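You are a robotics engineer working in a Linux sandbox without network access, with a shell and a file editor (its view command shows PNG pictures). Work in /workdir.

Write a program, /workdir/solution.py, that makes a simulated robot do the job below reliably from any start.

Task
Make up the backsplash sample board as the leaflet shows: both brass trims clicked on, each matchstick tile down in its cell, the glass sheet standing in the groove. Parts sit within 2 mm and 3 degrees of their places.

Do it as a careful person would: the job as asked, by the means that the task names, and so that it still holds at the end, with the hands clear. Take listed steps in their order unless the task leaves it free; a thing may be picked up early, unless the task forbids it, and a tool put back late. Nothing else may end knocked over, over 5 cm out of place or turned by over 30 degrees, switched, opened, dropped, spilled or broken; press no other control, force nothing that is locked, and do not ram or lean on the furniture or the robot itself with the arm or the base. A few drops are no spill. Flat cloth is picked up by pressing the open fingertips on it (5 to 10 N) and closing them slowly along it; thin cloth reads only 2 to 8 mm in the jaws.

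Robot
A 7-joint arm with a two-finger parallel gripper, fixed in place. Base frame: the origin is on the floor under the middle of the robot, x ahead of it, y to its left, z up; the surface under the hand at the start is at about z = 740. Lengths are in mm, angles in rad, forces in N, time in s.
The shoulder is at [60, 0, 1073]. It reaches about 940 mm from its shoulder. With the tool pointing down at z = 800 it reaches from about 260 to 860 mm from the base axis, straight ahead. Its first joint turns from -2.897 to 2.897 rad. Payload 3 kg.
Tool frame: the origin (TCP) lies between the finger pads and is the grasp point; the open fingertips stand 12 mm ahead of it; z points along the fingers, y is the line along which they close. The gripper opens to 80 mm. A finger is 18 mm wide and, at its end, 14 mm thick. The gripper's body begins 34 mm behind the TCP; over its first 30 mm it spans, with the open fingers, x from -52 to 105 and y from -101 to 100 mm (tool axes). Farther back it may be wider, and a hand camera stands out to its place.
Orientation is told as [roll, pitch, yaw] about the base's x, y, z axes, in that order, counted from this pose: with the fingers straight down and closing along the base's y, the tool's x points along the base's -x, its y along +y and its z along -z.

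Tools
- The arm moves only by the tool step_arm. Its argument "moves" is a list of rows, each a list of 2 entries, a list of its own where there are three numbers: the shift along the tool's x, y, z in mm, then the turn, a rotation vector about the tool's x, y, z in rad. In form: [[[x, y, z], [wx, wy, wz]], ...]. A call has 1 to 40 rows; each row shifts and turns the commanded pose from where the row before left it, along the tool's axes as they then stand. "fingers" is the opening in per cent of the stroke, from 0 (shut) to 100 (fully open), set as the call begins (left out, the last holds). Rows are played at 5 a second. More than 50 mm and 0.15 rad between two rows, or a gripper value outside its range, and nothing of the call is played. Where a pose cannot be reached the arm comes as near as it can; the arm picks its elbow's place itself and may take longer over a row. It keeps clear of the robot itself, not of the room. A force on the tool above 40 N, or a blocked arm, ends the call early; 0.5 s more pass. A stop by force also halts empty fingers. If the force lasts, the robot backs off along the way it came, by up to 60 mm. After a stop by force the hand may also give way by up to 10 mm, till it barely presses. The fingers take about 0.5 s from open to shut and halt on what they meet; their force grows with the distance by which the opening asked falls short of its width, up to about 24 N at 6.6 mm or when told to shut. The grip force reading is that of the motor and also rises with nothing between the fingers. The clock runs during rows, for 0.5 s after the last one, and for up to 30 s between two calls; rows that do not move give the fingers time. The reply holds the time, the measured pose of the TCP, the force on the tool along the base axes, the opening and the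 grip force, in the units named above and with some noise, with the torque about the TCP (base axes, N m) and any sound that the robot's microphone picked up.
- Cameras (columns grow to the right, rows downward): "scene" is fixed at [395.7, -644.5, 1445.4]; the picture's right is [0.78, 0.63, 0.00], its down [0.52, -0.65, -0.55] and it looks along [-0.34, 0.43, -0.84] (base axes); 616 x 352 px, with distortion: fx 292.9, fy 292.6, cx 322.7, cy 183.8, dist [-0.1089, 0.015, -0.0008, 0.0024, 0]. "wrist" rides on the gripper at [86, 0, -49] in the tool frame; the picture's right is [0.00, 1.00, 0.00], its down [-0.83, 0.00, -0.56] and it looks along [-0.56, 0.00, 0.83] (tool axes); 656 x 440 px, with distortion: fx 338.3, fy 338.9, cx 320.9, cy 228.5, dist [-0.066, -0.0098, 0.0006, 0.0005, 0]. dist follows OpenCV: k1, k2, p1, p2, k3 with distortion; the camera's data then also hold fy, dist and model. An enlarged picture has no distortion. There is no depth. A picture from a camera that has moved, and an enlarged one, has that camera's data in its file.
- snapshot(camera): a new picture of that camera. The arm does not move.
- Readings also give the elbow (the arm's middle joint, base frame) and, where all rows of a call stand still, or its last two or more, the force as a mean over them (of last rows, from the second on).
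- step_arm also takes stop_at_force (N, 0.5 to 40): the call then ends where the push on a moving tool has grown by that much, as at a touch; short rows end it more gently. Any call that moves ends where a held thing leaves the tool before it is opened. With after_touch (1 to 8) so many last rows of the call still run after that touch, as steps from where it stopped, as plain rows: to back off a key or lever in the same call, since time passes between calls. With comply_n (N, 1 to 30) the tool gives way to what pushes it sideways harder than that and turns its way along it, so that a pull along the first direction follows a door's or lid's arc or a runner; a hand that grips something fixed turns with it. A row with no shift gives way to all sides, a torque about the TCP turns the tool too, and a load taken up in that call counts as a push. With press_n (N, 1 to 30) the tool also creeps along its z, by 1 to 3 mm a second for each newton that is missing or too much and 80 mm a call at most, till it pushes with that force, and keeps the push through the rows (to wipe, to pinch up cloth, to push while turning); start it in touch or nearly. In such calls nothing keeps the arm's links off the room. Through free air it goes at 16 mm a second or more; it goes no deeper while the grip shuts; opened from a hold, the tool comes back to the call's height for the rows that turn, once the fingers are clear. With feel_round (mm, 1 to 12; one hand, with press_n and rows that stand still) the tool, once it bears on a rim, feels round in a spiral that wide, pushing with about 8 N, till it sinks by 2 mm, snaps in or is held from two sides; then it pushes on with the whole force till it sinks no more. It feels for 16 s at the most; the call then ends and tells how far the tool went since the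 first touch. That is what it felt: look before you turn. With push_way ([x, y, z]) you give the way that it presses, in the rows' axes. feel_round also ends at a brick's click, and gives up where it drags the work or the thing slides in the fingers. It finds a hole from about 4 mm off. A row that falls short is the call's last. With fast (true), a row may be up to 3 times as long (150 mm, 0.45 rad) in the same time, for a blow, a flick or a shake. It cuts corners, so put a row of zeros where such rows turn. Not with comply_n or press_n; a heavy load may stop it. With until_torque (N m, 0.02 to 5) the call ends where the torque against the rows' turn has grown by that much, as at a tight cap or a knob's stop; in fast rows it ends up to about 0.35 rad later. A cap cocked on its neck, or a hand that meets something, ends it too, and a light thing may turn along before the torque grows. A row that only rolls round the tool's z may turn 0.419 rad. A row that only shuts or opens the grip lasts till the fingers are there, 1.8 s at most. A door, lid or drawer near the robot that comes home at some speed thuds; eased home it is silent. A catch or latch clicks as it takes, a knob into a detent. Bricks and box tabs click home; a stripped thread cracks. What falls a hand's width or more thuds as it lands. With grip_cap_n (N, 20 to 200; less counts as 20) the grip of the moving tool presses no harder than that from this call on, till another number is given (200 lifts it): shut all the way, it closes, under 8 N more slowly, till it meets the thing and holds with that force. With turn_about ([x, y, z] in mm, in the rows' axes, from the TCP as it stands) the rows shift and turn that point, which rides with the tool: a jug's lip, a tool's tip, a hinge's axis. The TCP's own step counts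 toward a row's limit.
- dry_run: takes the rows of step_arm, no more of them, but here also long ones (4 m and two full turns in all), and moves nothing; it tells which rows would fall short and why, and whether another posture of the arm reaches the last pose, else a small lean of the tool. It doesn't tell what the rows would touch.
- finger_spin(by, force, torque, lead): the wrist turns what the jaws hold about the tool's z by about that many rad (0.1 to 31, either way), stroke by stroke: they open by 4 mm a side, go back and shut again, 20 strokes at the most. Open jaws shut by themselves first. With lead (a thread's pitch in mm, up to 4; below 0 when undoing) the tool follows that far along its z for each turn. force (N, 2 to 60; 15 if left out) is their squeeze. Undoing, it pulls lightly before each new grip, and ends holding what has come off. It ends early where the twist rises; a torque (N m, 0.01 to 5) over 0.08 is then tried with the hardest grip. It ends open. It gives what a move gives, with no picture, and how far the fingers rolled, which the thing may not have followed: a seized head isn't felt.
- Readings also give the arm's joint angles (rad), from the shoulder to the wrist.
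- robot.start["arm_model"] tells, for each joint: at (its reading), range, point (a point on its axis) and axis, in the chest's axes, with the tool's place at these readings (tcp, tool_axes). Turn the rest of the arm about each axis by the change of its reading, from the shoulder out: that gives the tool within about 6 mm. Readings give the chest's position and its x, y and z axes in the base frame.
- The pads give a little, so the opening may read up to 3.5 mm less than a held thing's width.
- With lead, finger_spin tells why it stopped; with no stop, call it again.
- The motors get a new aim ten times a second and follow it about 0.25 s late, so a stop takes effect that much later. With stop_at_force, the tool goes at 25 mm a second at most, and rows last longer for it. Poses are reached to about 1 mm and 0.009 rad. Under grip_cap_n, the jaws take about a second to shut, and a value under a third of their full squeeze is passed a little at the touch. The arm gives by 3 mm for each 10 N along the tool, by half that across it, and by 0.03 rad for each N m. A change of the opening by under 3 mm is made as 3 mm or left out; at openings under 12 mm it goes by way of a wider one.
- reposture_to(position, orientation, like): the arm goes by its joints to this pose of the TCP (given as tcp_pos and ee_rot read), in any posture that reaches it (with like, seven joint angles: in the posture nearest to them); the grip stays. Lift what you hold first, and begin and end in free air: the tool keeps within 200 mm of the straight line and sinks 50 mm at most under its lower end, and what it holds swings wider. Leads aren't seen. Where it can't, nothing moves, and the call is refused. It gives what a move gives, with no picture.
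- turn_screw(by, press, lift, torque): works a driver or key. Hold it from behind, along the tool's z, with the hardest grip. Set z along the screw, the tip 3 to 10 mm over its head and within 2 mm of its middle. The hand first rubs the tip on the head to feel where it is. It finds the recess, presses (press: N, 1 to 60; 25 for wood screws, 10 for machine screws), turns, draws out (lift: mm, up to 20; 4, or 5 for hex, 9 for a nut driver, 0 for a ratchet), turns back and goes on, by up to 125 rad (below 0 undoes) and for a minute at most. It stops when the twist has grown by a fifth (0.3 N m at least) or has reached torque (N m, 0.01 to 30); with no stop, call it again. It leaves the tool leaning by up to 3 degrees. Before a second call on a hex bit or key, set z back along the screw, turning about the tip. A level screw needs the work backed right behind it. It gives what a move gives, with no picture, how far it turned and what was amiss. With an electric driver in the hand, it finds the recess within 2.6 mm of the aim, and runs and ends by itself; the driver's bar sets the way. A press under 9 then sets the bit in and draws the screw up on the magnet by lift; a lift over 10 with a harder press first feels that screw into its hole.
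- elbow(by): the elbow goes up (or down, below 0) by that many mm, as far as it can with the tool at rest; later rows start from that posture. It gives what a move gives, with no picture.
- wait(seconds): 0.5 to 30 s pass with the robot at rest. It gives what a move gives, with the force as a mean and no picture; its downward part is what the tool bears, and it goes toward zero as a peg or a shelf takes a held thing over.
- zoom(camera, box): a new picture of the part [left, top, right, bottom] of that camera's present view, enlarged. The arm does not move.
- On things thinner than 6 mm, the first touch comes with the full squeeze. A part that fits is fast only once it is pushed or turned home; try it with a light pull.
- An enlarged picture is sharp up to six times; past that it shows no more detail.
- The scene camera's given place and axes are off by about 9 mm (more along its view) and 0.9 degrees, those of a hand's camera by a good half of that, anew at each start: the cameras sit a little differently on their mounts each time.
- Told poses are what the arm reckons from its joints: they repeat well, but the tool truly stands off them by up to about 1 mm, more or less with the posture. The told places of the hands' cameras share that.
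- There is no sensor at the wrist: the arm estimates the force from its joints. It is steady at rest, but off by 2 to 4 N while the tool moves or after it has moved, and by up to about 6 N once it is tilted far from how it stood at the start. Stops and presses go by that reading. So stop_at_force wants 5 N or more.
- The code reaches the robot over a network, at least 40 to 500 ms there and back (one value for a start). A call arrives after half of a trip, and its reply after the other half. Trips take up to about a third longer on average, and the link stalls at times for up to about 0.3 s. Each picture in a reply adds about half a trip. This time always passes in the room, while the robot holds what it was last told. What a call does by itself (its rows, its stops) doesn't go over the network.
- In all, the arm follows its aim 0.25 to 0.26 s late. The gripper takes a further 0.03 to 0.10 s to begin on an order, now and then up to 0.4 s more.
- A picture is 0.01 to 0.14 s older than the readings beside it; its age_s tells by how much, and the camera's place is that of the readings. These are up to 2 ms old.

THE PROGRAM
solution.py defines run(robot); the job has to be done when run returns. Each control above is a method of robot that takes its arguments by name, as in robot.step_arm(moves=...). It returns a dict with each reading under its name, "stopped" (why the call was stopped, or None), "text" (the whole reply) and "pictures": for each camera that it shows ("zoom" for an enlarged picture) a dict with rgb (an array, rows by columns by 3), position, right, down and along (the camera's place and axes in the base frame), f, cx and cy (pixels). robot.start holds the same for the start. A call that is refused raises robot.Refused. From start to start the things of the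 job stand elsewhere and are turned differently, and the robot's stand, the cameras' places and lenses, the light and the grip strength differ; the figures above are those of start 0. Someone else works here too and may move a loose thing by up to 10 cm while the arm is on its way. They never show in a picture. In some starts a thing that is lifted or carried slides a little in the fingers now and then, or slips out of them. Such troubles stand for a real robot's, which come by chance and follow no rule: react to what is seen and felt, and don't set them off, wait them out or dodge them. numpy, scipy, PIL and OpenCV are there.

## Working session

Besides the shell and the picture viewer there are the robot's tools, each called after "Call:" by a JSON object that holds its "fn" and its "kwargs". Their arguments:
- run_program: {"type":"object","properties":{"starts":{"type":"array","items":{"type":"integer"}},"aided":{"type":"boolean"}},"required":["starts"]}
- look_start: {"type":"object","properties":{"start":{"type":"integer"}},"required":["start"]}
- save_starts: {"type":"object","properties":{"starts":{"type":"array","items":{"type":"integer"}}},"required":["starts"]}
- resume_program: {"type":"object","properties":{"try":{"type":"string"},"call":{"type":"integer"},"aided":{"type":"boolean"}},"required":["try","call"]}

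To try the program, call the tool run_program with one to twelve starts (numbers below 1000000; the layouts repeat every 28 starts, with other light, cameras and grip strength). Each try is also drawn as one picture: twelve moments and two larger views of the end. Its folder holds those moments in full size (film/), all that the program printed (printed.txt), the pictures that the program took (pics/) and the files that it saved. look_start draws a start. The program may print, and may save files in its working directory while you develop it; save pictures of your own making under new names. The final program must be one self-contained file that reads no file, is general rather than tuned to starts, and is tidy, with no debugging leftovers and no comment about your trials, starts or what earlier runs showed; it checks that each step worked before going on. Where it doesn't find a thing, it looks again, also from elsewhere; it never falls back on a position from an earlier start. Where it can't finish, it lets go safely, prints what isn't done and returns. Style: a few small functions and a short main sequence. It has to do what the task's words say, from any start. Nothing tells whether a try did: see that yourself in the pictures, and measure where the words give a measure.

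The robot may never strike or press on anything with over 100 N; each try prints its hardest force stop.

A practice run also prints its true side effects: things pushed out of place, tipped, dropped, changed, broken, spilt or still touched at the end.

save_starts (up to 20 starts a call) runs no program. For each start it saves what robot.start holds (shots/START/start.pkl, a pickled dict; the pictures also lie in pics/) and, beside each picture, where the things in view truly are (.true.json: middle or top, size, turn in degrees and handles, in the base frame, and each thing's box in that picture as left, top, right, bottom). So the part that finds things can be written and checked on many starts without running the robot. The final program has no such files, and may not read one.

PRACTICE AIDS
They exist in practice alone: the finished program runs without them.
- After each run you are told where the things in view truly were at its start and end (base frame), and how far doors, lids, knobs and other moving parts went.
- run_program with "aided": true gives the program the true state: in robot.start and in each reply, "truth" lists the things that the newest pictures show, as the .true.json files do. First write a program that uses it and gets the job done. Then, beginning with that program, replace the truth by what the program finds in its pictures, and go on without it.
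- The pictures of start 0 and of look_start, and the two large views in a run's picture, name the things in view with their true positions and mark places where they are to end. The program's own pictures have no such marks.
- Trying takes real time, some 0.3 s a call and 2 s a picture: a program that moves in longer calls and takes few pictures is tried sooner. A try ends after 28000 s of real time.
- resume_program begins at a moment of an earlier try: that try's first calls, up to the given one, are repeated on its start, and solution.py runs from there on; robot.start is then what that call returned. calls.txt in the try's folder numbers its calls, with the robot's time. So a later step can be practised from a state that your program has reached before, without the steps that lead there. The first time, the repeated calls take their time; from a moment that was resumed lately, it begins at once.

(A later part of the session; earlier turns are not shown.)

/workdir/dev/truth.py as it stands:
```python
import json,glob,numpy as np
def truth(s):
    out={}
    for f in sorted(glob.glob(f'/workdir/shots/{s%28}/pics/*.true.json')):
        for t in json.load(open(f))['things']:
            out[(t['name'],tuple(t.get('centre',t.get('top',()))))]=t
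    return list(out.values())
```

```bash
cd /workdir; cat src/e_plan.py; cat src/f_act.py | head -230
```

```text
# ---------------------------------------------------------------- planning

def places(board):
    """The parts as they belong, in the leaflet's order."""
    trims = [Part("brass", TRIM_SIZE, board @ pose(0, y, TRIM_TOP - TRIM_SIZE[2] / 2)) for y in (TRIM_Y, -TRIM_Y)]
    tiles = [Part(colour, tile_size(length / CELL_UNIT), board @ pose(*middle, TILE_HEIGHT / 2, np.pi / 2))
             for colour, middle, length in cells()]
    return trims + tiles + [Part("glass", GLASS_SIZE, board @ pose(GROOVE_X, 0, GLASS_SIZE[2] / 2, np.pi / 2))]


@dataclass
class Grip:
    """The hand's pose in a part's frame, the part's width between the fingers and their opening round it."""
    hand: np.ndarray
    span: float
    gape: float


def grips(part, depths=None):
    """The ways to hold a part, the best first: by its sides or, if it is short enough, by its ends."""
    length, width, height = part.size
    if part.kind == "glass":
        return [Grip(pose(0, 0, height / 2 + TIP - 38, yaw), width, width + 24) for yaw in (0, np.pi)]
    shifts = [shift for shift in (0, -8, 8, -16, 16, -26, 26) if abs(shift) < length / 2 - 15]
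    found = []
    for depth in depths or ((7,) if part.on_table else (9, 7, 4)):
        z = height / 2 + TIP - depth
        found += [Grip(pose(0, 0, z, yaw) @ pose(shift), width, width + play)
                  for shift, play, yaw in itertools.product(shifts, (14, 7), (0, np.pi))]
        found += [Grip(pose(0, 0, z, yaw), length, min(length + play, STROKE))
                  for play, yaw in itertools.product((14, 6), (np.pi / 2, -np.pi / 2)) if length < STROKE - 4]
    return found


def varied(choices, misses):
    """The choices, with others in front after each miss."""
    first = 5 * misses % max(len(choices), 1)
    return choices[first:] + choices[:first]


def set_downs(bench, heights, goal, grip):
    """Poses of the hand that let a part go over its place, the fingertips just above its neighbours.
    A trim may lean on its left edge, so that the hand clears the glass in its rack."""
    hinge = pose(0, goal.size[1] / 2, -goal.size[2] / 2)
    opened = finger_points(grip.span + RELEASE) + [0, 0, 4]
    for lean, turn in itertools.product((0, 0.25, 0.3, 0.36) if goal.kind == "brass" else (0,), (0, np.pi)):
        hand = goal.at @ hinge @ pose(roll=-lean) @ between(hinge, pose(yaw=turn)) @ grip.hand
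        fall = max(0.0, 0.6 - bench.lookup(heights, apply(hand, finger_points(grip.span - 4))).min())
        hand = raised(hand, fall)
        if fall < 12 and reachable(hand) and bench.headroom(heights, hand, opened, TIGHT_BODY) > 0:
            yield hand


def useful_grips(bench, goal):
    heights = bench.heights()
    return [grip for grip in grips(goal, (7, 4)) if any(True for _ in set_downs(bench, heights, goal, grip))]


def free_grips(bench, heights, part, choices, spare=0.0):
    """Those of the grips for which there is room and reach where the part lies."""
    for grip in choices:
        hand = part.at @ grip.hand
        if reachable(hand, spare) and bench.headroom(heights, hand, finger_points(grip.gape)) > 0:
            yield grip


def layovers(bench, part, grip, choices):
    """Poses of the hand that lay the part on a clear spot, where one of the chosen grips is free."""
    heights, room = bench.heights([part]), 35.0 if part.upset else 14.0
    spots = [at_polar(distance, polar(bench.board)[1] + turn, SURFACE_Z + part.size[2] / 2, yaw) for distance, turn, yaw
             in itertools.product(range(300, 680, 25), np.arange(-0.9, 0.91, 0.06), np.arange(4) * np.pi / 2)]
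    for spot in sorted(spots, key=lambda m: np.linalg.norm((m - part.at)[:2, 3])):
        moved = replace(part, at=spot)
        if (bench.lookup(heights, under(moved, room)).min() > 0
                and all(any(free_grips(bench, heights, moved, some, 20.0)) for some in ([grip], choices[:2]))):
            yield raised(spot @ grip.hand, 0.5)


def tipping_touches(part):
    """Ways to set the shut fingertips, leaning outward, on the left edge of a part."""
    hand = pose(0, part.size[1] / 2 - 5.5, part.size[2] / 2 + 1.1, np.pi / 2, 0.2) @ pose(9, 0, TIP)
    return [Grip(hand @ pose(yaw=turn), 0, 0) for turn in (0, np.pi)]


def rolls(part):
    """Pairs of a touch and a track that roll a part to its left, onto its next face."""
    track = np.array([[1, -2.1], [4, -2.4], [7, -2.4], [10, -3.2], [13, -4.8], [15, -7], [20, -7]])
    return [(part.at @ touch.hand, track @ part.at[:3, 1:3].T) for touch in tipping_touches(part)]


def touches(part, alongs, acrosses=(0, -3, 3), tilts=(0.35, -0.35, 0.55, -0.55, 0.18, -0.18, 0.7, 0.8)):
    """Poses that set an edge or a corner of the shut fingertips on the part's top, the plainest first."""
    yaws = np.r_[yaw_of(part.at) + np.arange(4) * np.pi / 2, polar(part.at)[1] + np.arange(8, -5, -1) * np.pi / 8]
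    for roll, x, y, tilt, yaw in itertools.product((0, 0.22, -0.22), alongs, acrosses, tilts, yaws):
        spot = pose(*apply(part.at, [x, y, part.size[2] / 2]), yaw, tilt, roll)
        yield spot @ pose(-9 * np.sign(tilt), 13 * np.sign(roll), TIP)


def can_touch(bench, heights, hand, body=TIGHT_BODY):
    return reachable(hand) and bench.headroom(heights, hand, SHUT_FINGERS, body) > 2


def sweeps(bench, goal):
    """For each side of a place, the first and last pose of a push with the shut fingertips that
    passes just over the neighbours and squares a part that stands proud."""
    heights, (length, width, height) = bench.heights(), goal.size
    tips = [pose(half, 0, TIP, turn) for half, turn in ((9, 0), (9, np.pi), (14, np.pi / 2), (14, -np.pi / 2))]
    for turn, reach in ((0, length / 2), (np.pi, length / 2), (np.pi / 2, width / 2 - 2), (-np.pi / 2, width / 2 - 2)):
        side = goal.at @ pose(z=height / 2, yaw=turn)
        for run_up, lift, tilt, tip in itertools.product((11, 7, 4), (1.2, 2.6), (0, -0.35, -0.55), tips):
            ends = [side @ pose(reach + out, 0, lift, pitch=tilt) @ tip for out in (run_up, 0)]
            if all(reachable(m) and bench.headroom(heights, m, FINGERTIPS, TIGHT_BODY) > 0.6 for m in ends):
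                yield ends
                break


def slides(bench, part, in_the_way):
    """Shifts of the part over the table, the shortest first, after which it can be gripped."""
    choices = [grip for grip in grips(part) if grip.gape > grip.span + 10 and abs(grip.hand[0, 3]) < 20]
    heights, lanes = bench.heights([part]), bench.heights([p for p in bench.loose if p not in in_the_way])
    footprint = under(part, 1.5, 1.0)
    turns = np.r_[yaw_of(part.at), yaw_of(bench.board)][:, None] + np.arange(24) * np.pi / 12
    ways = [np.array([np.cos(turn), np.sin(turn), 0]) for turn in turns.ravel()]
    streak = np.zeros(len(ways))
    for length in np.arange(8.0, 330, 8):
        for index, way in enumerate(ways):
            if streak[index] >= 0:
                moved = replace(part, at=pose(*way * length) @ part.at)
                if bench.lookup(lanes, footprint + way * length).min() < 0:
                    streak[index] = -1
                else:
                    streak[index] = (streak[index] + 1) * any(free_grips(bench, heights, moved, choices, 15.0))
                if streak[index] in (3, 6):
                    yield way * length


def drags(bench, part, misses):
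    """Pairs of a touch and a track that bring the part toward where it can be gripped. Other loose
    parts are pushed aside, or only a piece of the way is gone, if there is nothing better."""
    heights, end = bench.heights([part]), part.size[0] / 2 - 8
    others = [other for other in bench.loose if other is not part]
    lanes = others, [other for other in others if other.kind == "glass"]
    for piece, in_the_way, body in itertools.product((400, 60, 30, 15), lanes, (BODY, TIGHT_BODY)):
        hands = [hand for hand in touches(part, (0, -end, end)) if can_touch(bench, heights, hand, body)]
        hands = varied(hands[:60] + hands[60::len(hands) // 150 + 1], misses)
        for shift in slides(bench, part, in_the_way) if hands else ():
            length = min(piece, np.linalg.norm(shift))
            way = shift / np.linalg.norm(shift)
            steps = np.linspace(length, 0, int(length / 12) + 2)
            for hand in hands:
                if all(can_touch(bench, heights, pose(*way * step) @ hand, body) for step in steps):
                    yield hand, np.outer([0, min(length, 120)], way) - [0, 0, RUB]


# ---------------------------------------------------------------- the handwork

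class Fitter:
    """Fetches the parts and sets them on the board."""

    def __init__(self, arm, camera, bench):
        self.arm, self.camera, self.bench = arm, camera, bench
        self.surveys, self.misses, self.tried = 0, 0, []

    def path_to(self, hand, width):
        return self.bench.route(self.arm.aim, hand, finger_points(max(width, self.arm.width)))

    def go(self, hand, width):
        self.arm.travel(self.path_to(hand, width), fingers=opening(width))

    def ease_posture(self):
        if self.arm.twisted:
            self.go(at_polar(450, polar(self.bench.board)[1], SURFACE_Z + 280), self.arm.width)
            self.arm.untwist_elbow()

    def look_at(self, part, margin):
        return self.camera.look(corners(part.at, np.add(part.size, margin)))

    def rise_over(self, at, heights):
        """Bring the camera over a place, to the first of the heights that has room for the hand."""
        distance, bearing = polar(at)
        yaws = (np.pi, 0.0, np.pi / 2, -np.pi / 2) if distance > 600 else (0.0, np.pi, np.pi / 2, -np.pi / 2)
        tops = self.bench.heights()
        for slant, height, yaw in itertools.product((0, 0.2, 0.35), heights, yaws):
            hand = overlook(np.clip(distance - slant * height, 300, 780), bearing, yaw, height)
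            if self.bench.headroom(tops, hand, finger_points(STROKE)) > 15:
                path = self.path_to(hand, STROKE)
                if self.arm.can_follow(path):
                    return self.arm.travel(path, fingers=100)
        raise Trouble("there is no pose to look from")

    def look_at_glass(self, glass):
        """A view of the glass from the side that faces the board's middle."""
        side = min((glass.at @ pose(yaw=turn) for turn in (np.pi / 2, -np.pi / 2)),
                   key=lambda m: between(m, self.bench.board)[0, 3])
        self.go(facing(raised(side, 25), 270), STROKE)
        return self.look_at(glass, 50)

    def search(self, goal):
        """Look over the whole table again."""
        LOG("survey again")
        self.surveys += 1
        if self.surveys > 4:
            raise Trouble("it was not found where it can be reached")
        views = list(survey(self.arm, self.camera, self.bench.board, self.surveys))
        if goal.kind == "glass":
            self.bench.find_glass(views)
        else:
            self.bench.take_stock(views, goal)

    def find(self, goal, choices):
        """A loose part for the place. One that is in doubt or astray on the board comes first, then
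        one that can be gripped as it lies."""
        def rank(part):
            heights = self.bench.heights([part])
            awkward = [not any(free_grips(self.bench, heights, part, some)) for some in (choices, grips(part))]
            return [part.clear, part.on_table] + awkward

        for _ in range(8):
            part = min((part for part in self.bench.loose if part.like(goal)), key=rank, default=None)
            if part is None:
                self.search(goal)
            elif part.kind == "glass":
                seen = see_glass(self.look_at_glass(part), part)
                LOG("glass seen", seen.at[:3, 3], untwist(between(part.at, seen.at)) * [1, 1, 1, 57, 57, 57], seen.share)
                if seen.clear:
                    part.at = pose(*seen.at[:2, 3], part.at[2, 3], yaw_of(seen.at))
                    return part
                self.bench.forget(part)
            elif part.clear:
                return part
            else:
                self.rise_over(part.at, (280, 350, 430))
                self.bench.take_stock([self.camera.look()], goal)
                self.bench.forget(part)
        raise Trouble("it was not found")

    def stroke(self, plans):
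        """Set the shut fingertips on a part and move them along a track, by the first of the plans
        that the arm can follow. Gives the track's end, or None if there is no such plan."""
        refused = []
        for hand, track in plans:
            if len(refused) == 40:
                break
            if any(hand is other for other in refused):
                continue
            approach = self.path_to(raised(hand, 30), 0)
            if not self.arm.can_follow(approach + [raised(hand, -3), pose(*track[-1]) @ hand]):
                refused.append(hand)
                continue
            LOG("slide", hand[:3, 3], polar(hand)[0], "by", track[-1], "turn", wrist_turn(hand), "tilt", np.arccos(hand[2, 2]), "refused", len(refused))
            self.arm.travel(approach, fingers=0)
            self.arm.move(raised(hand, 12))
            touched = not self.arm.move(raised(hand, -7), step=1.5, stop_at_force=5)
            LOG("touched", touched, self.arm.aim[2, 3] - hand[2, 3], self.arm.measured[:3, 3] - hand[:3, 3], self.arm.reading["force"])
            if touched and self.arm.aim[2, 3] < hand[2, 3] + 6:
                poses = [self.arm.aim] + [pose(*shift) @ self.arm.aim for shift in track]
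                self.arm.follow([m for a, b in zip(poses, poses[1:]) for m in line(a, b, 2)])
                LOG("slid", self.arm.reading["force"], self.arm.reading["stopped"])
            self.arm.rise(50)
            return track[-1]
        LOG("NO STROKE", len(refused))
        return None

    def first_grip(self, part, choices):
        """The first of the grips that is free and that the arm can get to, or None."""
        free = list(free_grips(self.bench, self.bench.heights([part]), part, choices))
        for grip in varied(free, self.misses)[:12]:
            hand = part.at @ grip.hand
            if self.arm.can_follow(self.path_to(raised(hand, 75), grip.gape) + [raised(hand, -2)]):
                LOG("grip", part.at[:2, 3], polar(part.at)[0], grip.hand[:2, 3], grip.span, grip.gape, "turn", wrist_turn(hand), "q", self.arm.reading["joint angles"])
                return grip
        return None

    def seen_grip(self, part, grip):
        """The grip as the camera shows it; None if the part does not show clearly between the fingers."""
        view = self.look_at(replace(part, at=self.arm.measured @ np.linalg.inv(grip.hand)), (30, 30, 10))
        held = replace(part, at=view.hand @ np.linalg.inv(grip.hand))
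        seen = held.fitted(view, 0.0, refine="xy", windows=(2.5, 1.2, 0.7))
        seen = seen.fitted(view, 0.0, refine="xyz", windows=(1.2, 0.7, 0.5))
        shifted = max(support(view, seen.outline, pose(*view.hand[:3, 0] * shift) @ seen.at) for shift in (-3, 3))
        LOG("in hand", between(view.hand, seen.at)[:3, 3], (between(view.hand, seen.at) - between(view.hand, held.at))[:3, 3], seen.share, shifted, support(view, held.outline, held.at), TRUTH(view.hand))
        sure = seen.share > shifted + 0.08 or gap(seen.at, held.at) < 1.5
        return replace(grip, hand=between(seen.at, view.hand)) if sure and seen.share > 0.55 else None

    def checked_grip(self, part, grip):
        """The grip as the fingers feel it and the camera shows it; None if the part is not properly in it."""
        span, hand = self.arm.width + PAD_GIVE, part.at @ grip.hand
        if part.kind != "glass" and span < 20:
            felt = part.lying(span < np.mean(part.size[1:]))
            if felt.size != part.size:
                part.become(felt)
            grip = replace(grip, hand=between(part.at, hand), span=part.size[1])
        if abs(span - grip.span) > 2.0:
            return None
        if part.kind == "glass" or part.upset or not part.on_table:
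            return grip
        grip = replace(grip, hand=raised(grip.hand, self.arm.measured[2, 3] - hand[2, 3]))
        return self.seen_grip(part, grip) or (grip if self.misses > 3 else None)

    def look_closely(self, part):
        """Refine the pose of the part under the hand; False if it does not show. Glare can wash out
        its colour, so a sharp outline will do unless another colour shows, and after misses even then."""
        view = self.look_at(part, (40, 40, 0))
        seen = locate(view, part, 6.0)
        kind = identify(view, seen)
        known = kind == part.kind or seen.share > 0.85 and (kind is None or self.misses > 1)
        LOG("hover", kind if known else "None " + str(kind), untwist(between(part.at, seen.at))[[0, 1, 5]] * [1, 1, 57], round(seen.share, 2), self.misses)
        if not (known and seen.clear and seen.on_table):
            return False
        part.become(seen)
        part.upset |= part.kind == "brass" and shows_slot(view, part)
        if kind == part.kind:
            self.bench.colours[kind] = top_colour(view, part)
        return True

    def pick(self, part, grip):
        """Take the part and tell how it is held; None, with the hand clear again, if that fails."""
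        self.go(raised(part.at @ grip.hand, 75), grip.gape)
        if part.on_table and not self.look_closely(part) and self.misses < 5:
            return None
        hand = part.at @ grip.hand
        self.arm.move(raised(hand, 42 if part.kind == "glass" else 16))
        if self.arm.move(hand, step=3, settle=1, stop_at_force=7):
            self.arm.fingers(0)
            LOG("gripped", grip.span, self.arm.width, self.arm.reading["grasp_force"], self.arm.measured[2, 3] - hand[2, 3], "UPSET" * int(part.upset))
            held = self.checked_grip(part, grip)
            if held:
                return held
            self.arm.fingers(grip.gape)
        LOG("PICK FAILED", self.arm.reading["stopped"])
        self.arm.rise(60)
        return None

    def bring(self, part, grip, hand):
        """Carry the held part to a pose of the hand. If it slips out, it will be looked for under the hand."""
        load = under(replace(part, at=np.linalg.inv(grip.hand)), 6.0, -6.0)
        self.bench.forget(part)
        try:
            self.arm.travel(self.bench.route(self.arm.aim, hand, np.vstack([load, finger_points(grip.span)])))
            if self.arm.width < grip.span - 3.5:
                raise Trouble("it slipped out of the fingers")
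        except Trouble:
            fallen = pose(*self.arm.aim[:2, 3], part.at[2, 3], yaw_of(self.arm.aim @ np.linalg.inv(grip.hand)))
            self.bench.loose.append(replace(part, at=fallen, share=0.0))
            raise

    def set_down(self, grip, hand):
        """Lower the held part till it is at its height or touches, and let go."""
        self.arm.move(raised(hand, 8), settle=1)
        self.arm.move(hand, step=2, settle=1, stop_at_force=6)
        LOG("down", self.arm.measured[:3, 3] - hand[:3, 3], hand[2, 3], self.arm.reading["force"], bool(self.arm.reading["stopped"]))
        self.arm.fingers(grip.span + RELEASE)
        self.arm.rise(30)

    def lay_over(self, part, grip, choices):
        """Lay the held part down where it can be taken in a better way, and roll it over if it is upset."""
        choices = tipping_touches(part) if part.upset else choices
        hand = next(layovers(self.bench, part, grip, choices), part.at @ grip.hand)
        LOG("layover", hand[:2, 3], "UPSET" * int(part.upset))
        self.bring(part, grip, raised(hand, 16))
        self.set_down(grip, hand)
        part.at = raised(hand, -0.5) @ np.linalg.inv(grip.hand)
        self.bench.loose.append(part)
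        if part.upset:
            heights = self.bench.heights([part])
            self.stroke(plan for plan in rolls(part) if can_touch(self.bench, heights, plan[0]))

    def fetch(self, goal):
        """Get a part for the place into the fingers; gives the part and how it is held, or no grip
        if it has fallen over its place."""
        choices = useful_grips(self.bench, goal)
        for _ in range(10):
            self.ease_posture()
            part = self.find(goal, choices)
            if min(gap(part.at @ pose(yaw=turn), goal.at) for turn in (0, np.pi)) < 9:
                self.bench.forget(part)
                return part, None
            self.misses = sum(np.linalg.norm(part.at[:2, 3] - spot) < 8 for spot in self.tried)
            self.tried.append(part.at[:2, 3])
            ready = part.kind == "glass" or part.on_table and not part.upset
            useful = ready and self.first_grip(part, choices)
            grip = useful or self.first_grip(part, grips(part))
```

```bash
cd /workdir; cat src/f_act.py | tail -n +231; cat dev/hooks.py dev/build.sh
```

```text
            held = grip and self.pick(part, grip)
            if held and useful and not part.upset and held.span == grip.span:
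                return part, held
            if held:
                self.lay_over(part, held, choices)
            elif grip is None:
                shift = self.stroke(drags(self.bench, part, self.misses))
                if shift is None:
                    self.bench.forget(part)
                else:
                    part.at = pose(*shift[:2]) @ part.at
            part.share = 0.0
        raise Trouble("it could not be picked up")

    def carry(self, part, goal, grip):
        """Bring the held part over its place, allowing for a slide in the fingers on the way; gives
        the pose at which to let it go."""
        for _ in range(3):
            hand = max(set_downs(self.bench, self.bench.heights([part]), goal, grip), default=None,
                       key=lambda m: (round(m[2, 2], 3), -abs(wrist_turn(m) - wrist_turn(self.arm.aim))))
            if hand is None:
                raise Trouble("there is no room to set it down")
            self.bring(part, grip, raised(hand, 32 if goal.kind == "glass" else 16))
            seen = goal.kind != "glass" and self.seen_grip(part, grip)
            if not seen or gap(seen.hand, grip.hand) < 1.5:
                break
            LOG("SLID")
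            grip = seen
        return hand

    def pressing_pose(self, goal):
        heights, hands = self.bench.heights(), touches(goal, [0], [0], (0, 0.18, -0.18, 0.35, -0.35, 0.55, -0.55))
        hand = min((hand for hand in hands if can_touch(self.bench, heights, hand)), default=None,
                   key=lambda m: (-round(m[2, 2], 3), abs(wrist_turn(m) - wrist_turn(self.arm.aim))))
        if hand is None:
            raise Trouble("there is no room to press it home")
        return hand

    def press(self, goal, force=8):
        """Press on the middle of a tile or a trim; gives how far its top stays above where it belongs."""
        hand = self.pressing_pose(goal)
        self.go(raised(hand, 28), 0)
        self.arm.move(raised(hand, 14))
        self.arm.move(raised(hand, -14), step=2, stop_at_force=force)
        height = self.arm.measured[2, 3] - hand[2, 3]
        LOG("pressed", height, self.arm.reading["force"], self.arm.snaps, "tilt", np.arccos(min(1, hand[2, 2])))
        self.arm.rise(70)
        return height

    def rub_in(self, goal, reach):
        """Slide a trim that is caught on an end of its rail to and fro, so that it drops on."""
        self.stroke([(self.pressing_pose(goal), np.outer([0, -reach, reach, 0], goal.at[:3, 0]) - [0, 0, RUB])])

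    def square_up(self, goal):
        """Push a part that is caught on the ribs or the rail over its place, from each side in turn."""
        for start, end in sweeps(self.bench, goal):
            self.go(raised(start, 25), 0)
            free = self.arm.move(start, step=2, settle=1, stop_at_force=5)
            if free:
                self.arm.move(end, step=2, stop_at_force=8)
            LOG("sweep", between(goal.at, end)[:3, 3], np.arccos(min(1, end[2, 2])), free, self.arm.reading["stopped"] and self.arm.reading["force"])
            self.arm.rise(30)

    def seat(self, goal):
        """Press a tile or a trim home, squaring it up if it is caught, and taking it off if that fails."""
        snaps, trim = self.arm.snaps, goal.kind == "brass"
        for attempt in range(5):
            if attempt % 2 and trim:
                self.rub_in(goal, 3.0 + attempt)
            elif attempt:
                self.square_up(goal)
            height = self.press(goal, 26 + 2 * attempt if trim else 8)
            if trim and self.arm.snaps > snaps:
                return
            view = self.look_at(goal, (40, 40, 0))
            seen = goal.fitted(view, 0.0, windows=(2.0, 1.2, 0.7))
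            LOG("laid", untwist(between(goal.at, seen.at))[[0, 1, 5]] * [1, 1, 57], seen.share, top_colour(view, goal) - self.bench.floor)
            if not trim and abs(height) < 1.2 and seen.clear and self.bench.filled(view, goal):
                return
            self.rise_over(goal.at, (190, 240, 300))
            view = self.look_at(goal, (70, 70, 0))
            seen = locate(view, replace(goal, at=raised(goal.at, max(height, 0.0))), 9.0)
            there = seen.clear and self.bench.filled(view, seen)
            LOG("NOT SEATED", untwist(between(goal.at, seen.at))[[0, 1, 5]] * [1, 1, 57], seen.share, there)
            if there and gap(seen.at, goal.at) < 2.0 and (attempt > 1 or not trim):
                return
            if not there and height < 1.2:
                raise Trouble("it is not in its place")
        if self.take_off(seen, goal):
            raise Trouble("it did not go home")

    def take_off(self, part, goal):
        """Lift a part that lies astray off the board and lay it on the table; False if it gives no hold."""
        grip = self.first_grip(part, grips(part))
        held = grip and self.pick(part, grip)
        if held:
            self.lay_over(part, held, useful_grips(self.bench, goal))
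        return bool(held)

    def lower_glass(self, goal, hand):
        """Lower the glass into the groove, feeling along it if an end is caught; True once it is in."""
        for offset in [(0, 0), (2.5, 0), (-2.5, 0), (0, 2), (0, -2), (5, 0), (-5, 0), (8, 0), (-8, 0)]:
            aim = pose(*goal.at[:3, :2] @ offset) @ hand
            self.arm.move(raised(aim, 32), settle=1)
            self.arm.move(raised(aim, -4), step=2, stop_at_force=6)
            LOG("glass down", offset, self.arm.measured[2, 3] - hand[2, 3], self.arm.reading["force"], self.arm.reading["torque"])
            if self.arm.measured[2, 3] < hand[2, 3] + 10:
                return True
            self.arm.rise(hand[2, 3] + 32 - self.arm.aim[2, 3])
        return False

    def glass_error(self, goal):
        """How far the middle of the glass's top is from its place, in the glass's axes, with the
        tiles in the same view as the reference."""
        view = self.look_at_glass(goal)
        seen = see_glass(view, goal)
        if not seen.clear:
            raise Trouble("it does not show in the groove")
        tiles = [(tile, tile.fitted(view, 3.0)) for tile in self.bench.laid if tile.kind != "brass"]
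        drifts = [between(tile.at, fit.at)[:3, 3] for tile, fit in tiles if fit.share > 0.7]
        top = np.array([0, 0, GLASS_SIZE[2] / 2])
        return apply(between(goal.at, seen.at), top) - top - np.median(drifts or [np.zeros(3)], axis=0)

    def stand_glass(self, goal, grip):
        """Let go of the glass in the groove, and set it again till it stands upright in the middle."""
        self.bench.laid.append(goal)
        for _ in range(4):
            self.arm.rise(-1.5)
            hand = raised(self.arm.aim, 2.0)
            self.arm.fingers(grip.gape)
            self.arm.rise(70)
            along, across, up = self.glass_error(goal)
            LOG("glass error", along, across, up)
            if abs(along) < 1.0 and abs(across) < 2.2 and abs(up) < 2.5:
                return
            self.go(raised(hand, 60), grip.gape)
            if self.arm.move(hand, step=5, settle=1, stop_at_force=7):
                self.arm.fingers(0)
                hand = pose(*-along * goal.at[:3, 0]) @ hand
                self.arm.rise(3.0)
                self.arm.move(raised(hand, 3.0), settle=1, stop_at_force=6)
                self.arm.move(raised(self.arm.aim, -16), step=2, stop_at_force=6)
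        self.arm.fingers(grip.gape)
        self.arm.rise(70)

    def fit(self, goal):
        """Put one part in its place."""
        part, grip = self.fetch(goal)
        hand = grip and self.carry(part, goal, grip)
        if goal.kind != "glass":
            if grip:
                self.set_down(grip, hand)
            self.seat(goal)
            self.bench.laid.append(goal)
        elif self.lower_glass(goal, hand):
            self.stand_glass(goal, grip)
        else:
            self.bring(part, grip, raised(part.at @ grip.hand, 32))
            self.bench.loose.append(part)
            raise Trouble("it does not go into the groove")

    def make_up(self, goals):
        """Put the parts in their places one after the other, with a few tries for each."""
        for goal in goals:
            LOG("=====", goals.index(goal), goal.kind, goal.size[0], "call", _CALLS[0])
            self.surveys, self.tried = 0, []
            for _ in range(4):
                try:
                    if goal not in self.bench.laid:
                        self.fit(goal)
                except Trouble as trouble:
                    LOG("TROUBLE", trouble, self.arm.reading["text"][:900].replace("\n", " | "))
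                    print(f"{goal.kind} part: {trouble}")
                    self.arm.let_go()

    def amiss(self, goals):
        """The parts that were not laid, or that a last look does not show in their places."""
        def shows(goal):
            seen = see_glass(view, goal) if goal.kind == "glass" else goal.fitted(view, 0.0, windows=(2.0, 1.2, 0.7))
            LOG("final", goal.kind, untwist(between(goal.at, seen.at))[[0, 1, 5]] * [1, 1, 57], seen.share)
            return seen.share > 0.35 and gap(seen.at, goal.at) < 3.5 and self.bench.filled(view, goal)

        self.rise_over(self.bench.board, (330, 430))
        view = self.camera.look(corners(self.bench.board, (330, 330, 0)))
        return [goal for goal in goals if goal not in self.bench.laid or not shows(goal)]


def run(robot):
    arm = Arm(robot)
    camera = Camera(arm)
    try:
        board = calibrate(arm, camera)
        LOG("SURVEY")
        fitter = Fitter(arm, camera, map_bench(arm, camera, board))
        LOG("board", board[:2, 3], np.degrees(yaw_of(board)), len(fitter.bench.loose))
        goals = places(board)
        fitter.make_up(goals)
        amiss = [f"part {goals.index(goal) + 1} ({goal.kind})" for goal in fitter.amiss(goals)]
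        print("Not done: " + ", ".join(amiss) if amiss else "The board is made up.")
    except Trouble as trouble:
        arm.let_go()
        print(f"Not done: the board is not known to be made up, for {trouble}.")


import pickle, time as _time, traceback as _tb
np.set_printoptions(precision=2, suppress=True, linewidth=200)
_LOG = open("log.txt", "w")
_VIEWS, _CALLS, _STATE = [], [0], {}
def LOG(*a):
    print(*[round(float(x), 2) if isinstance(x, (float, np.floating)) else x for x in a], file=_LOG, flush=True)
def TRUTH(at):
    T = _STATE.get("truth")
    if not T: return ""
    T = T["things"] if isinstance(T, dict) else T
    T = [t for t in T if "centre" in t]
    if not T: return ""
    t = min(T, key=lambda t: np.linalg.norm(np.array(t["centre"]) - at[:3, 3]))
    m = between(at, pose(*t["centre"], np.radians(t["yaw"])))
    return "| true %s %s yaw %.0f tilt %s" % (t["name"][:6], np.round(m[:3, 3], 1), np.degrees(wrap(yaw_of(m), 0, np.pi)), t["tilt"])
_look = Camera.look
def _rec(self, points=None):
    v = _look(self, points)
    _STATE["correction"] = self.correction
    pic = dict(v.picture); pic["rgb"] = cv2.imencode(".png", np.ascontiguousarray(pic["rgb"]))[1]
    _VIEWS.append((pic, v.width, self.mount))
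    LOG("  view", len(_VIEWS) - 1, "t", self.arm.reading["t"], "call", _CALLS[0])
    return v
Camera.look = _rec
_init = Bench.__init__
def _bench(self, board, views):
    _STATE["board"], _STATE["survey"] = board, len(_VIEWS) - len(views)
    _init(self, board, views)
Bench.__init__ = _bench
class _Counted:
    def __init__(self, robot): self._r = robot
    def __getattr__(self, name):
        f = getattr(self._r, name)
        if name in ("start", "Refused"): return f
        def call(**k):
            _CALLS[0] += 1
            r = f(**k)
            if name == "zoom": _STATE["truth"] = r.get("truth")
            if name == "step_arm" and (r.get("heard") or r["stopped"] and "stop_at_force" not in k or "40" in str(r["stopped"])):
                LOG("  EVENT", _CALLS[0], r["t"], r.get("heard"), r["stopped"], r["tcp_pos"], r["width"])
            return r
        return call
_run = run
def run(robot):
    try:
        _run(_Counted(robot))
    except Exception:
        LOG(_tb.format_exc()); raise
    finally:
        pickle.dump((_VIEWS, _STATE.get("board"), _STATE.get("correction"), _STATE.get("survey")), open("log.pkl", "wb"))
#!/bin/bash
# usage: dev/build.sh [extra files...]  (dev build with hooks)
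cd /workdir; cat src/*.py dev/hooks.py "$@" > solution.py; python -m pyflakes solution.py 2>/dev/null | head; python -c "import ast;ast.parse(open('solution.py').read())"
```

```bash
cd /workdir; python dev/ev.py runs/040_start42:8 60; cat dev/t_plan.py; cat dev/t_map.py; cat dev/common.py; cat dev/showlog.py
```

```text
exec(open('/workdir/dev/common.py').read())
for run in sys.argv[1:]:
    views,board=load(run); b=Bench(board,views.survey()); out=[]
    for k,goal in enumerate(places(board)):
        t=time.time(); ch=useful_grips(b,goal)
        c=[p for p in b.loose if p.like(goal)]
        if not c or not ch: out.append(f'{k}:MISSING {len(ch)}'); continue
        aw=lambda p:[not any(free_grips(b,b.heights([p]),p,s)) for s in (ch,grips(p))]
        p=min(c,key=aw)
        if aw(p)[1]:
            d=next(drags(b,p),None)
            out.append(f'{k}:{p.kind}{p.size[0]:.0f} r{polar(p.at)[0]:.0f} '+('NONE' if d is None else f'd{np.linalg.norm(d[1][-1]):.0f} t{np.arccos(d[0][2,2]):.2f}'))
        elif aw(p)[0]:
            h=next(layovers(b,p,next(free_grips(b,b.heights([p]),p,grips(p))),ch),None); out.append(f'{k}:lay '+('NONE' if h is None else ''))
        b.loose.remove(p); b.laid.append(goal)
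    print(run,'; '.join(out))
exec(open('/workdir/dev/common.py').read())
def draw(b,name='a',extra=()):
    h=b.heights(); im=cv2.applyColorMap(np.clip((h+5)*2.4,0,255).astype(np.uint8),cv2.COLORMAP_JET)
    for r in (800,):
        pts=np.array([at_polar(r,a,740)[:3,3] for a in np.arange(-1.4,1.4,.02)]); q=apply(b.to_map,pts)[:,1::-1]
        cv2.polylines(im,[q.astype(np.int32)],False,(255,255,255))
    for p in b.loose:
        q=apply(b.to_map,p.at[:3,3]); cv2.putText(im,p.kind[0]+str(int(p.size[0])),(int(q[1]),int(q[0])),0,0.35,(255,255,255))
    return im[::-1,::-1]
if __name__=='__main__' and len(sys.argv)>1:
    views,board=load(sys.argv[1]); b=Bench(board,views.survey())
    im=draw(b); ims=[cv2.resize(im[:,:,::-1],(656,440))]+[cv2.resize(v.rgb,(656,440)) for v in views.survey()[3:6]]
    show(ims,2)
    for p in b.loose: print(p.kind,p.size[0],p.at[:2,3],round(np.degrees(yaw_of(p.at))),round(polar(p.at)[0]))
import pickle,sys,glob,time
sys.path.insert(0,'/workdir/dev')
from truth import truth
from mont import mont
import glob as _g
for _f in sorted(_g.glob('/workdir/src/*.py')): exec(compile(open(_f).read(),_f,'exec'))
np.set_printoptions(precision=2,suppress=True,linewidth=190)
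def LOG(*a): pass
def TRUTH(*a): return ""
def _pic(p):
    return dict(p,rgb=cv2.imdecode(p['rgb'],1)) if p['rgb'].ndim<3 else p
class _Views:
    def __init__(s,log,corr): s.log,s.corr=log,corr
    def __len__(s): return len(s.log)
    def __getitem__(s,k):
        if isinstance(k,slice): return [s[i] for i in range(*k.indices(len(s)))]
        return View(_pic(s.log[k][0]),s.corr,*s.log[k][1:])
def load(run):
    d=pickle.load(open(f'/workdir/runs/{run}/log.pkl','rb'))
    v=_Views(d[0],d[2]); first=d[3] if len(d)>3 else len(v)-7
    v.survey=lambda: v[first:first+7]
    return v,d[1]
def show(ims,cols,name='a',scale=1):
    m=mont([np.clip(np.nan_to_num(i if i.ndim==3 else np.dstack([i]*3)),0,255).astype(np.uint8)[:,:,::-1] for i in ims],cols)
    cv2.imwrite(f'/workdir/v/{name}.png',cv2.resize(m,None,fx=scale,fy=scale,interpolation=cv2.INTER_AREA))
exec(open('/workdir/dev/common.py').read())
ims=[]
for spec in sys.argv[3:]:
    run,idx=spec.split(':'); v,_=load(run)
    for k in idx.split(','):
        im=cv2.resize(v[int(k)].rgb,(656,440)); cv2.putText(im,f'{run}:{k}',(5,22),0,0.8,(255,0,255),2); ims.append(im)
show(ims,int(sys.argv[1]),scale=float(sys.argv[2]))Traceback (most recent call last):
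  File "/workdir/dev/ev.py", line 16, in <module>
    for l in sections(run)[int(k)+1]:
             ~~~~~~~~^^^^^
  File "/workdir/dev/ev.py", line 4, in sections
    for l in open(f'/workdir/runs/{run}/log.txt'):
             ~~~~^^^^^^^^^^^^^^^^^^^^^^^^^^^^^^^^
FileNotFoundError: [Errno 2] No such file or directory: '/workdir/runs/runs/040_start42/log.txt'
```

```bash
cd /workdir; ls runs/040_start42 runs/040_start42/film; cat runs/040_start42/printed.txt | head -60
```

```text
runs/040_start42:
calls.txt
film
film.png
log.pkl
log.txt
pics
printed.txt
solution.py

runs/040_start42/film:
00_0s.png
01_47s.png
02_95s.png
03_136s.png
04_201s.png
05_287s.png
06_356s.png
07_494s.png
08_692s.png
09_861s.png
10_1006s.png
11_1133s.png
grey part: the arm did not get where it was sent
teal part: it was not found where it can be reached
teal part: it was not found where it can be reached
teal part: it was not found where it can be reached
teal part: it was not found where it can be reached
Not done: part 9 (teal)
```

```bash
cd /workdir; python dev/ev.py 040_start42:8 90; python dev/t_map.py 040_start42
```

```text
040_start42 ===== 8 teal 74.0 call 204
survey again
v51 v52 v5..5 v56 v57 fallen? 0.0 [ -65.06 -104.03 7.2 ] 0.86
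fallen? 0.12 [43.05 83.53 15.9 ] 0.77
fallen? 0.0 [-2.32 -2.45 12.7 ] 0.77
fallen? 0.0 [-0.99 -1.48 12.7 ] 0.66
fallen? 0.1 [ 50.38 107.84 16.8 ] 0.7
fallen? 0.29 [46.96 60.87 15. ] 1.0
fallen? 0.0 [ 52.35 -136.85 3. ] 0.75
survey again
v58 v59 v6..2 v63 v64 fallen? 0.0 [-1.15 4.02 12.7 ] 0.67
fallen? 0.18 [45.08 33.28 15. ] 0.68
fallen? 0.0 [-29.49 130.14 10.4 ] 0.66
fallen? 0.0 [ 4.39 -1.5 12.7 ] 0.48
fallen? 0.04 [77.94 23.4 22. ] 0.68
fallen? 0.0 [-3.15 1.87 12.7 ] 0.34
fallen? 0.0 [ 0. 0. 12.7] 0.0
survey again
v65 v66 v6..9 v70 v71 fallen? 0.0 [-1.77 4.61 12.7 ] 0.77
fallen? 0.0 [-18.74 58.28 12.7 ] 0.7
fallen? 0.0 [-1.3 -3.75 12.7 ] 0.75
fallen? 0.0 [ 1.34 -1.69 12.7 ] 0.84
fallen? 0.29 [47.79 64.14 15. ] 1.0
fallen? 0.13 [46.86 28.02 15. ] 0.66
fallen? 0.0 [-2.36 1.52 12.7 ] 0.8
survey again
v72 v73 v7..6 v77 v78 fallen? 0.0 [-4.28 4.16 12.7 ] 0.73
fallen? 0.29 [44.57 60.47 15. ] 1.0
fallen? 0.0 [-0.21 -2.95 12.7 ] 0.8
fallen? 0.0 [ 2.31 -4.59 12.7 ] 0.25
fallen? 0.23 [48.29 71.16 15.9 ] 1.0
fallen? 0.0 [ 48.53 -65.31 15. ] 1.0
fallen? 0.0 [ 2.83 2.19 12.7 ] 0.36
survey again
TROUBLE it was not found where it can be reached t: 582.9 | tcp_pos: [546.7, -457.8, 1085.9] | ee_rot: [0.0, 0.501, 2.384] | force: [0.4, 0.6, -1.6] | mean force: [-0.18,
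reposture [-0.099, -0.222, 0.003, 2.457, -0.003, 0.913, -0.005] [ 0.42 -0.32 -0.12 -0. 0.01 0.01] None
survey again
TROUBLE it was not found where it can be reached t: 603.9 | tcp_pos: [508.3, -43.3, 1019.7] | ee_rot: [-0.003, 0.007, -0.087] | force: [1.9, 0.9, -0.2] | torque: [-0.13, 
survey again
TROUBLE it was not found where it can be reached t: 605.4 | tcp_pos: [508.1, -43.2, 1039.7] | ee_rot: [-0.004, 0.005, -0.094] | force: [0.7, 0.4, -2.2] | torque: [0.0, 0.
survey again
TROUBLE it was not found where it can be reached t: 606.8 | tcp_pos: [507.6, -43.2, 1060.1] | ee_rot: [-0.004, 0.004, -0.094] | force: [0.1, -0.9, -1.7] | torque: [0.1, -
blue 100.0 [ 552.38 -347.7 ] 58 603
brass 115.6 [549.57 141.57] -39 510
blue 74.0 [701.52 185.13] 79 668
teal 100.0 [509.36 271.13] 29 525
brass 115.6 [383.16 125.7 ] 80 347
teal 74.0 [ 746.06 -135.36] 17 699
grey 74.0 [709.12 254.82] -5 697
white 74.0 [561.79 375.27] -12 627
white 48.0 [754.65  16.81] -21 695
grey 100.0 [350.74 370.91] -20 471
grey 100.0 [ 796.22 -483.55] -45 881
white 74.0 [ 433.9  -426.34] -68 567
blue 48.0 [ 697.02 -396.73] -20 750
blue 48.0 [631.68 292.66] 49 642
teal 48.0 [442.51 203.65] 7 433
white 100.0 [ 375.77 -130.82] 53 342
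white 48.0 [ 505.15 -250.94] -3 511
glass 200.0 [ 658.63 -245.37] 5 647
```

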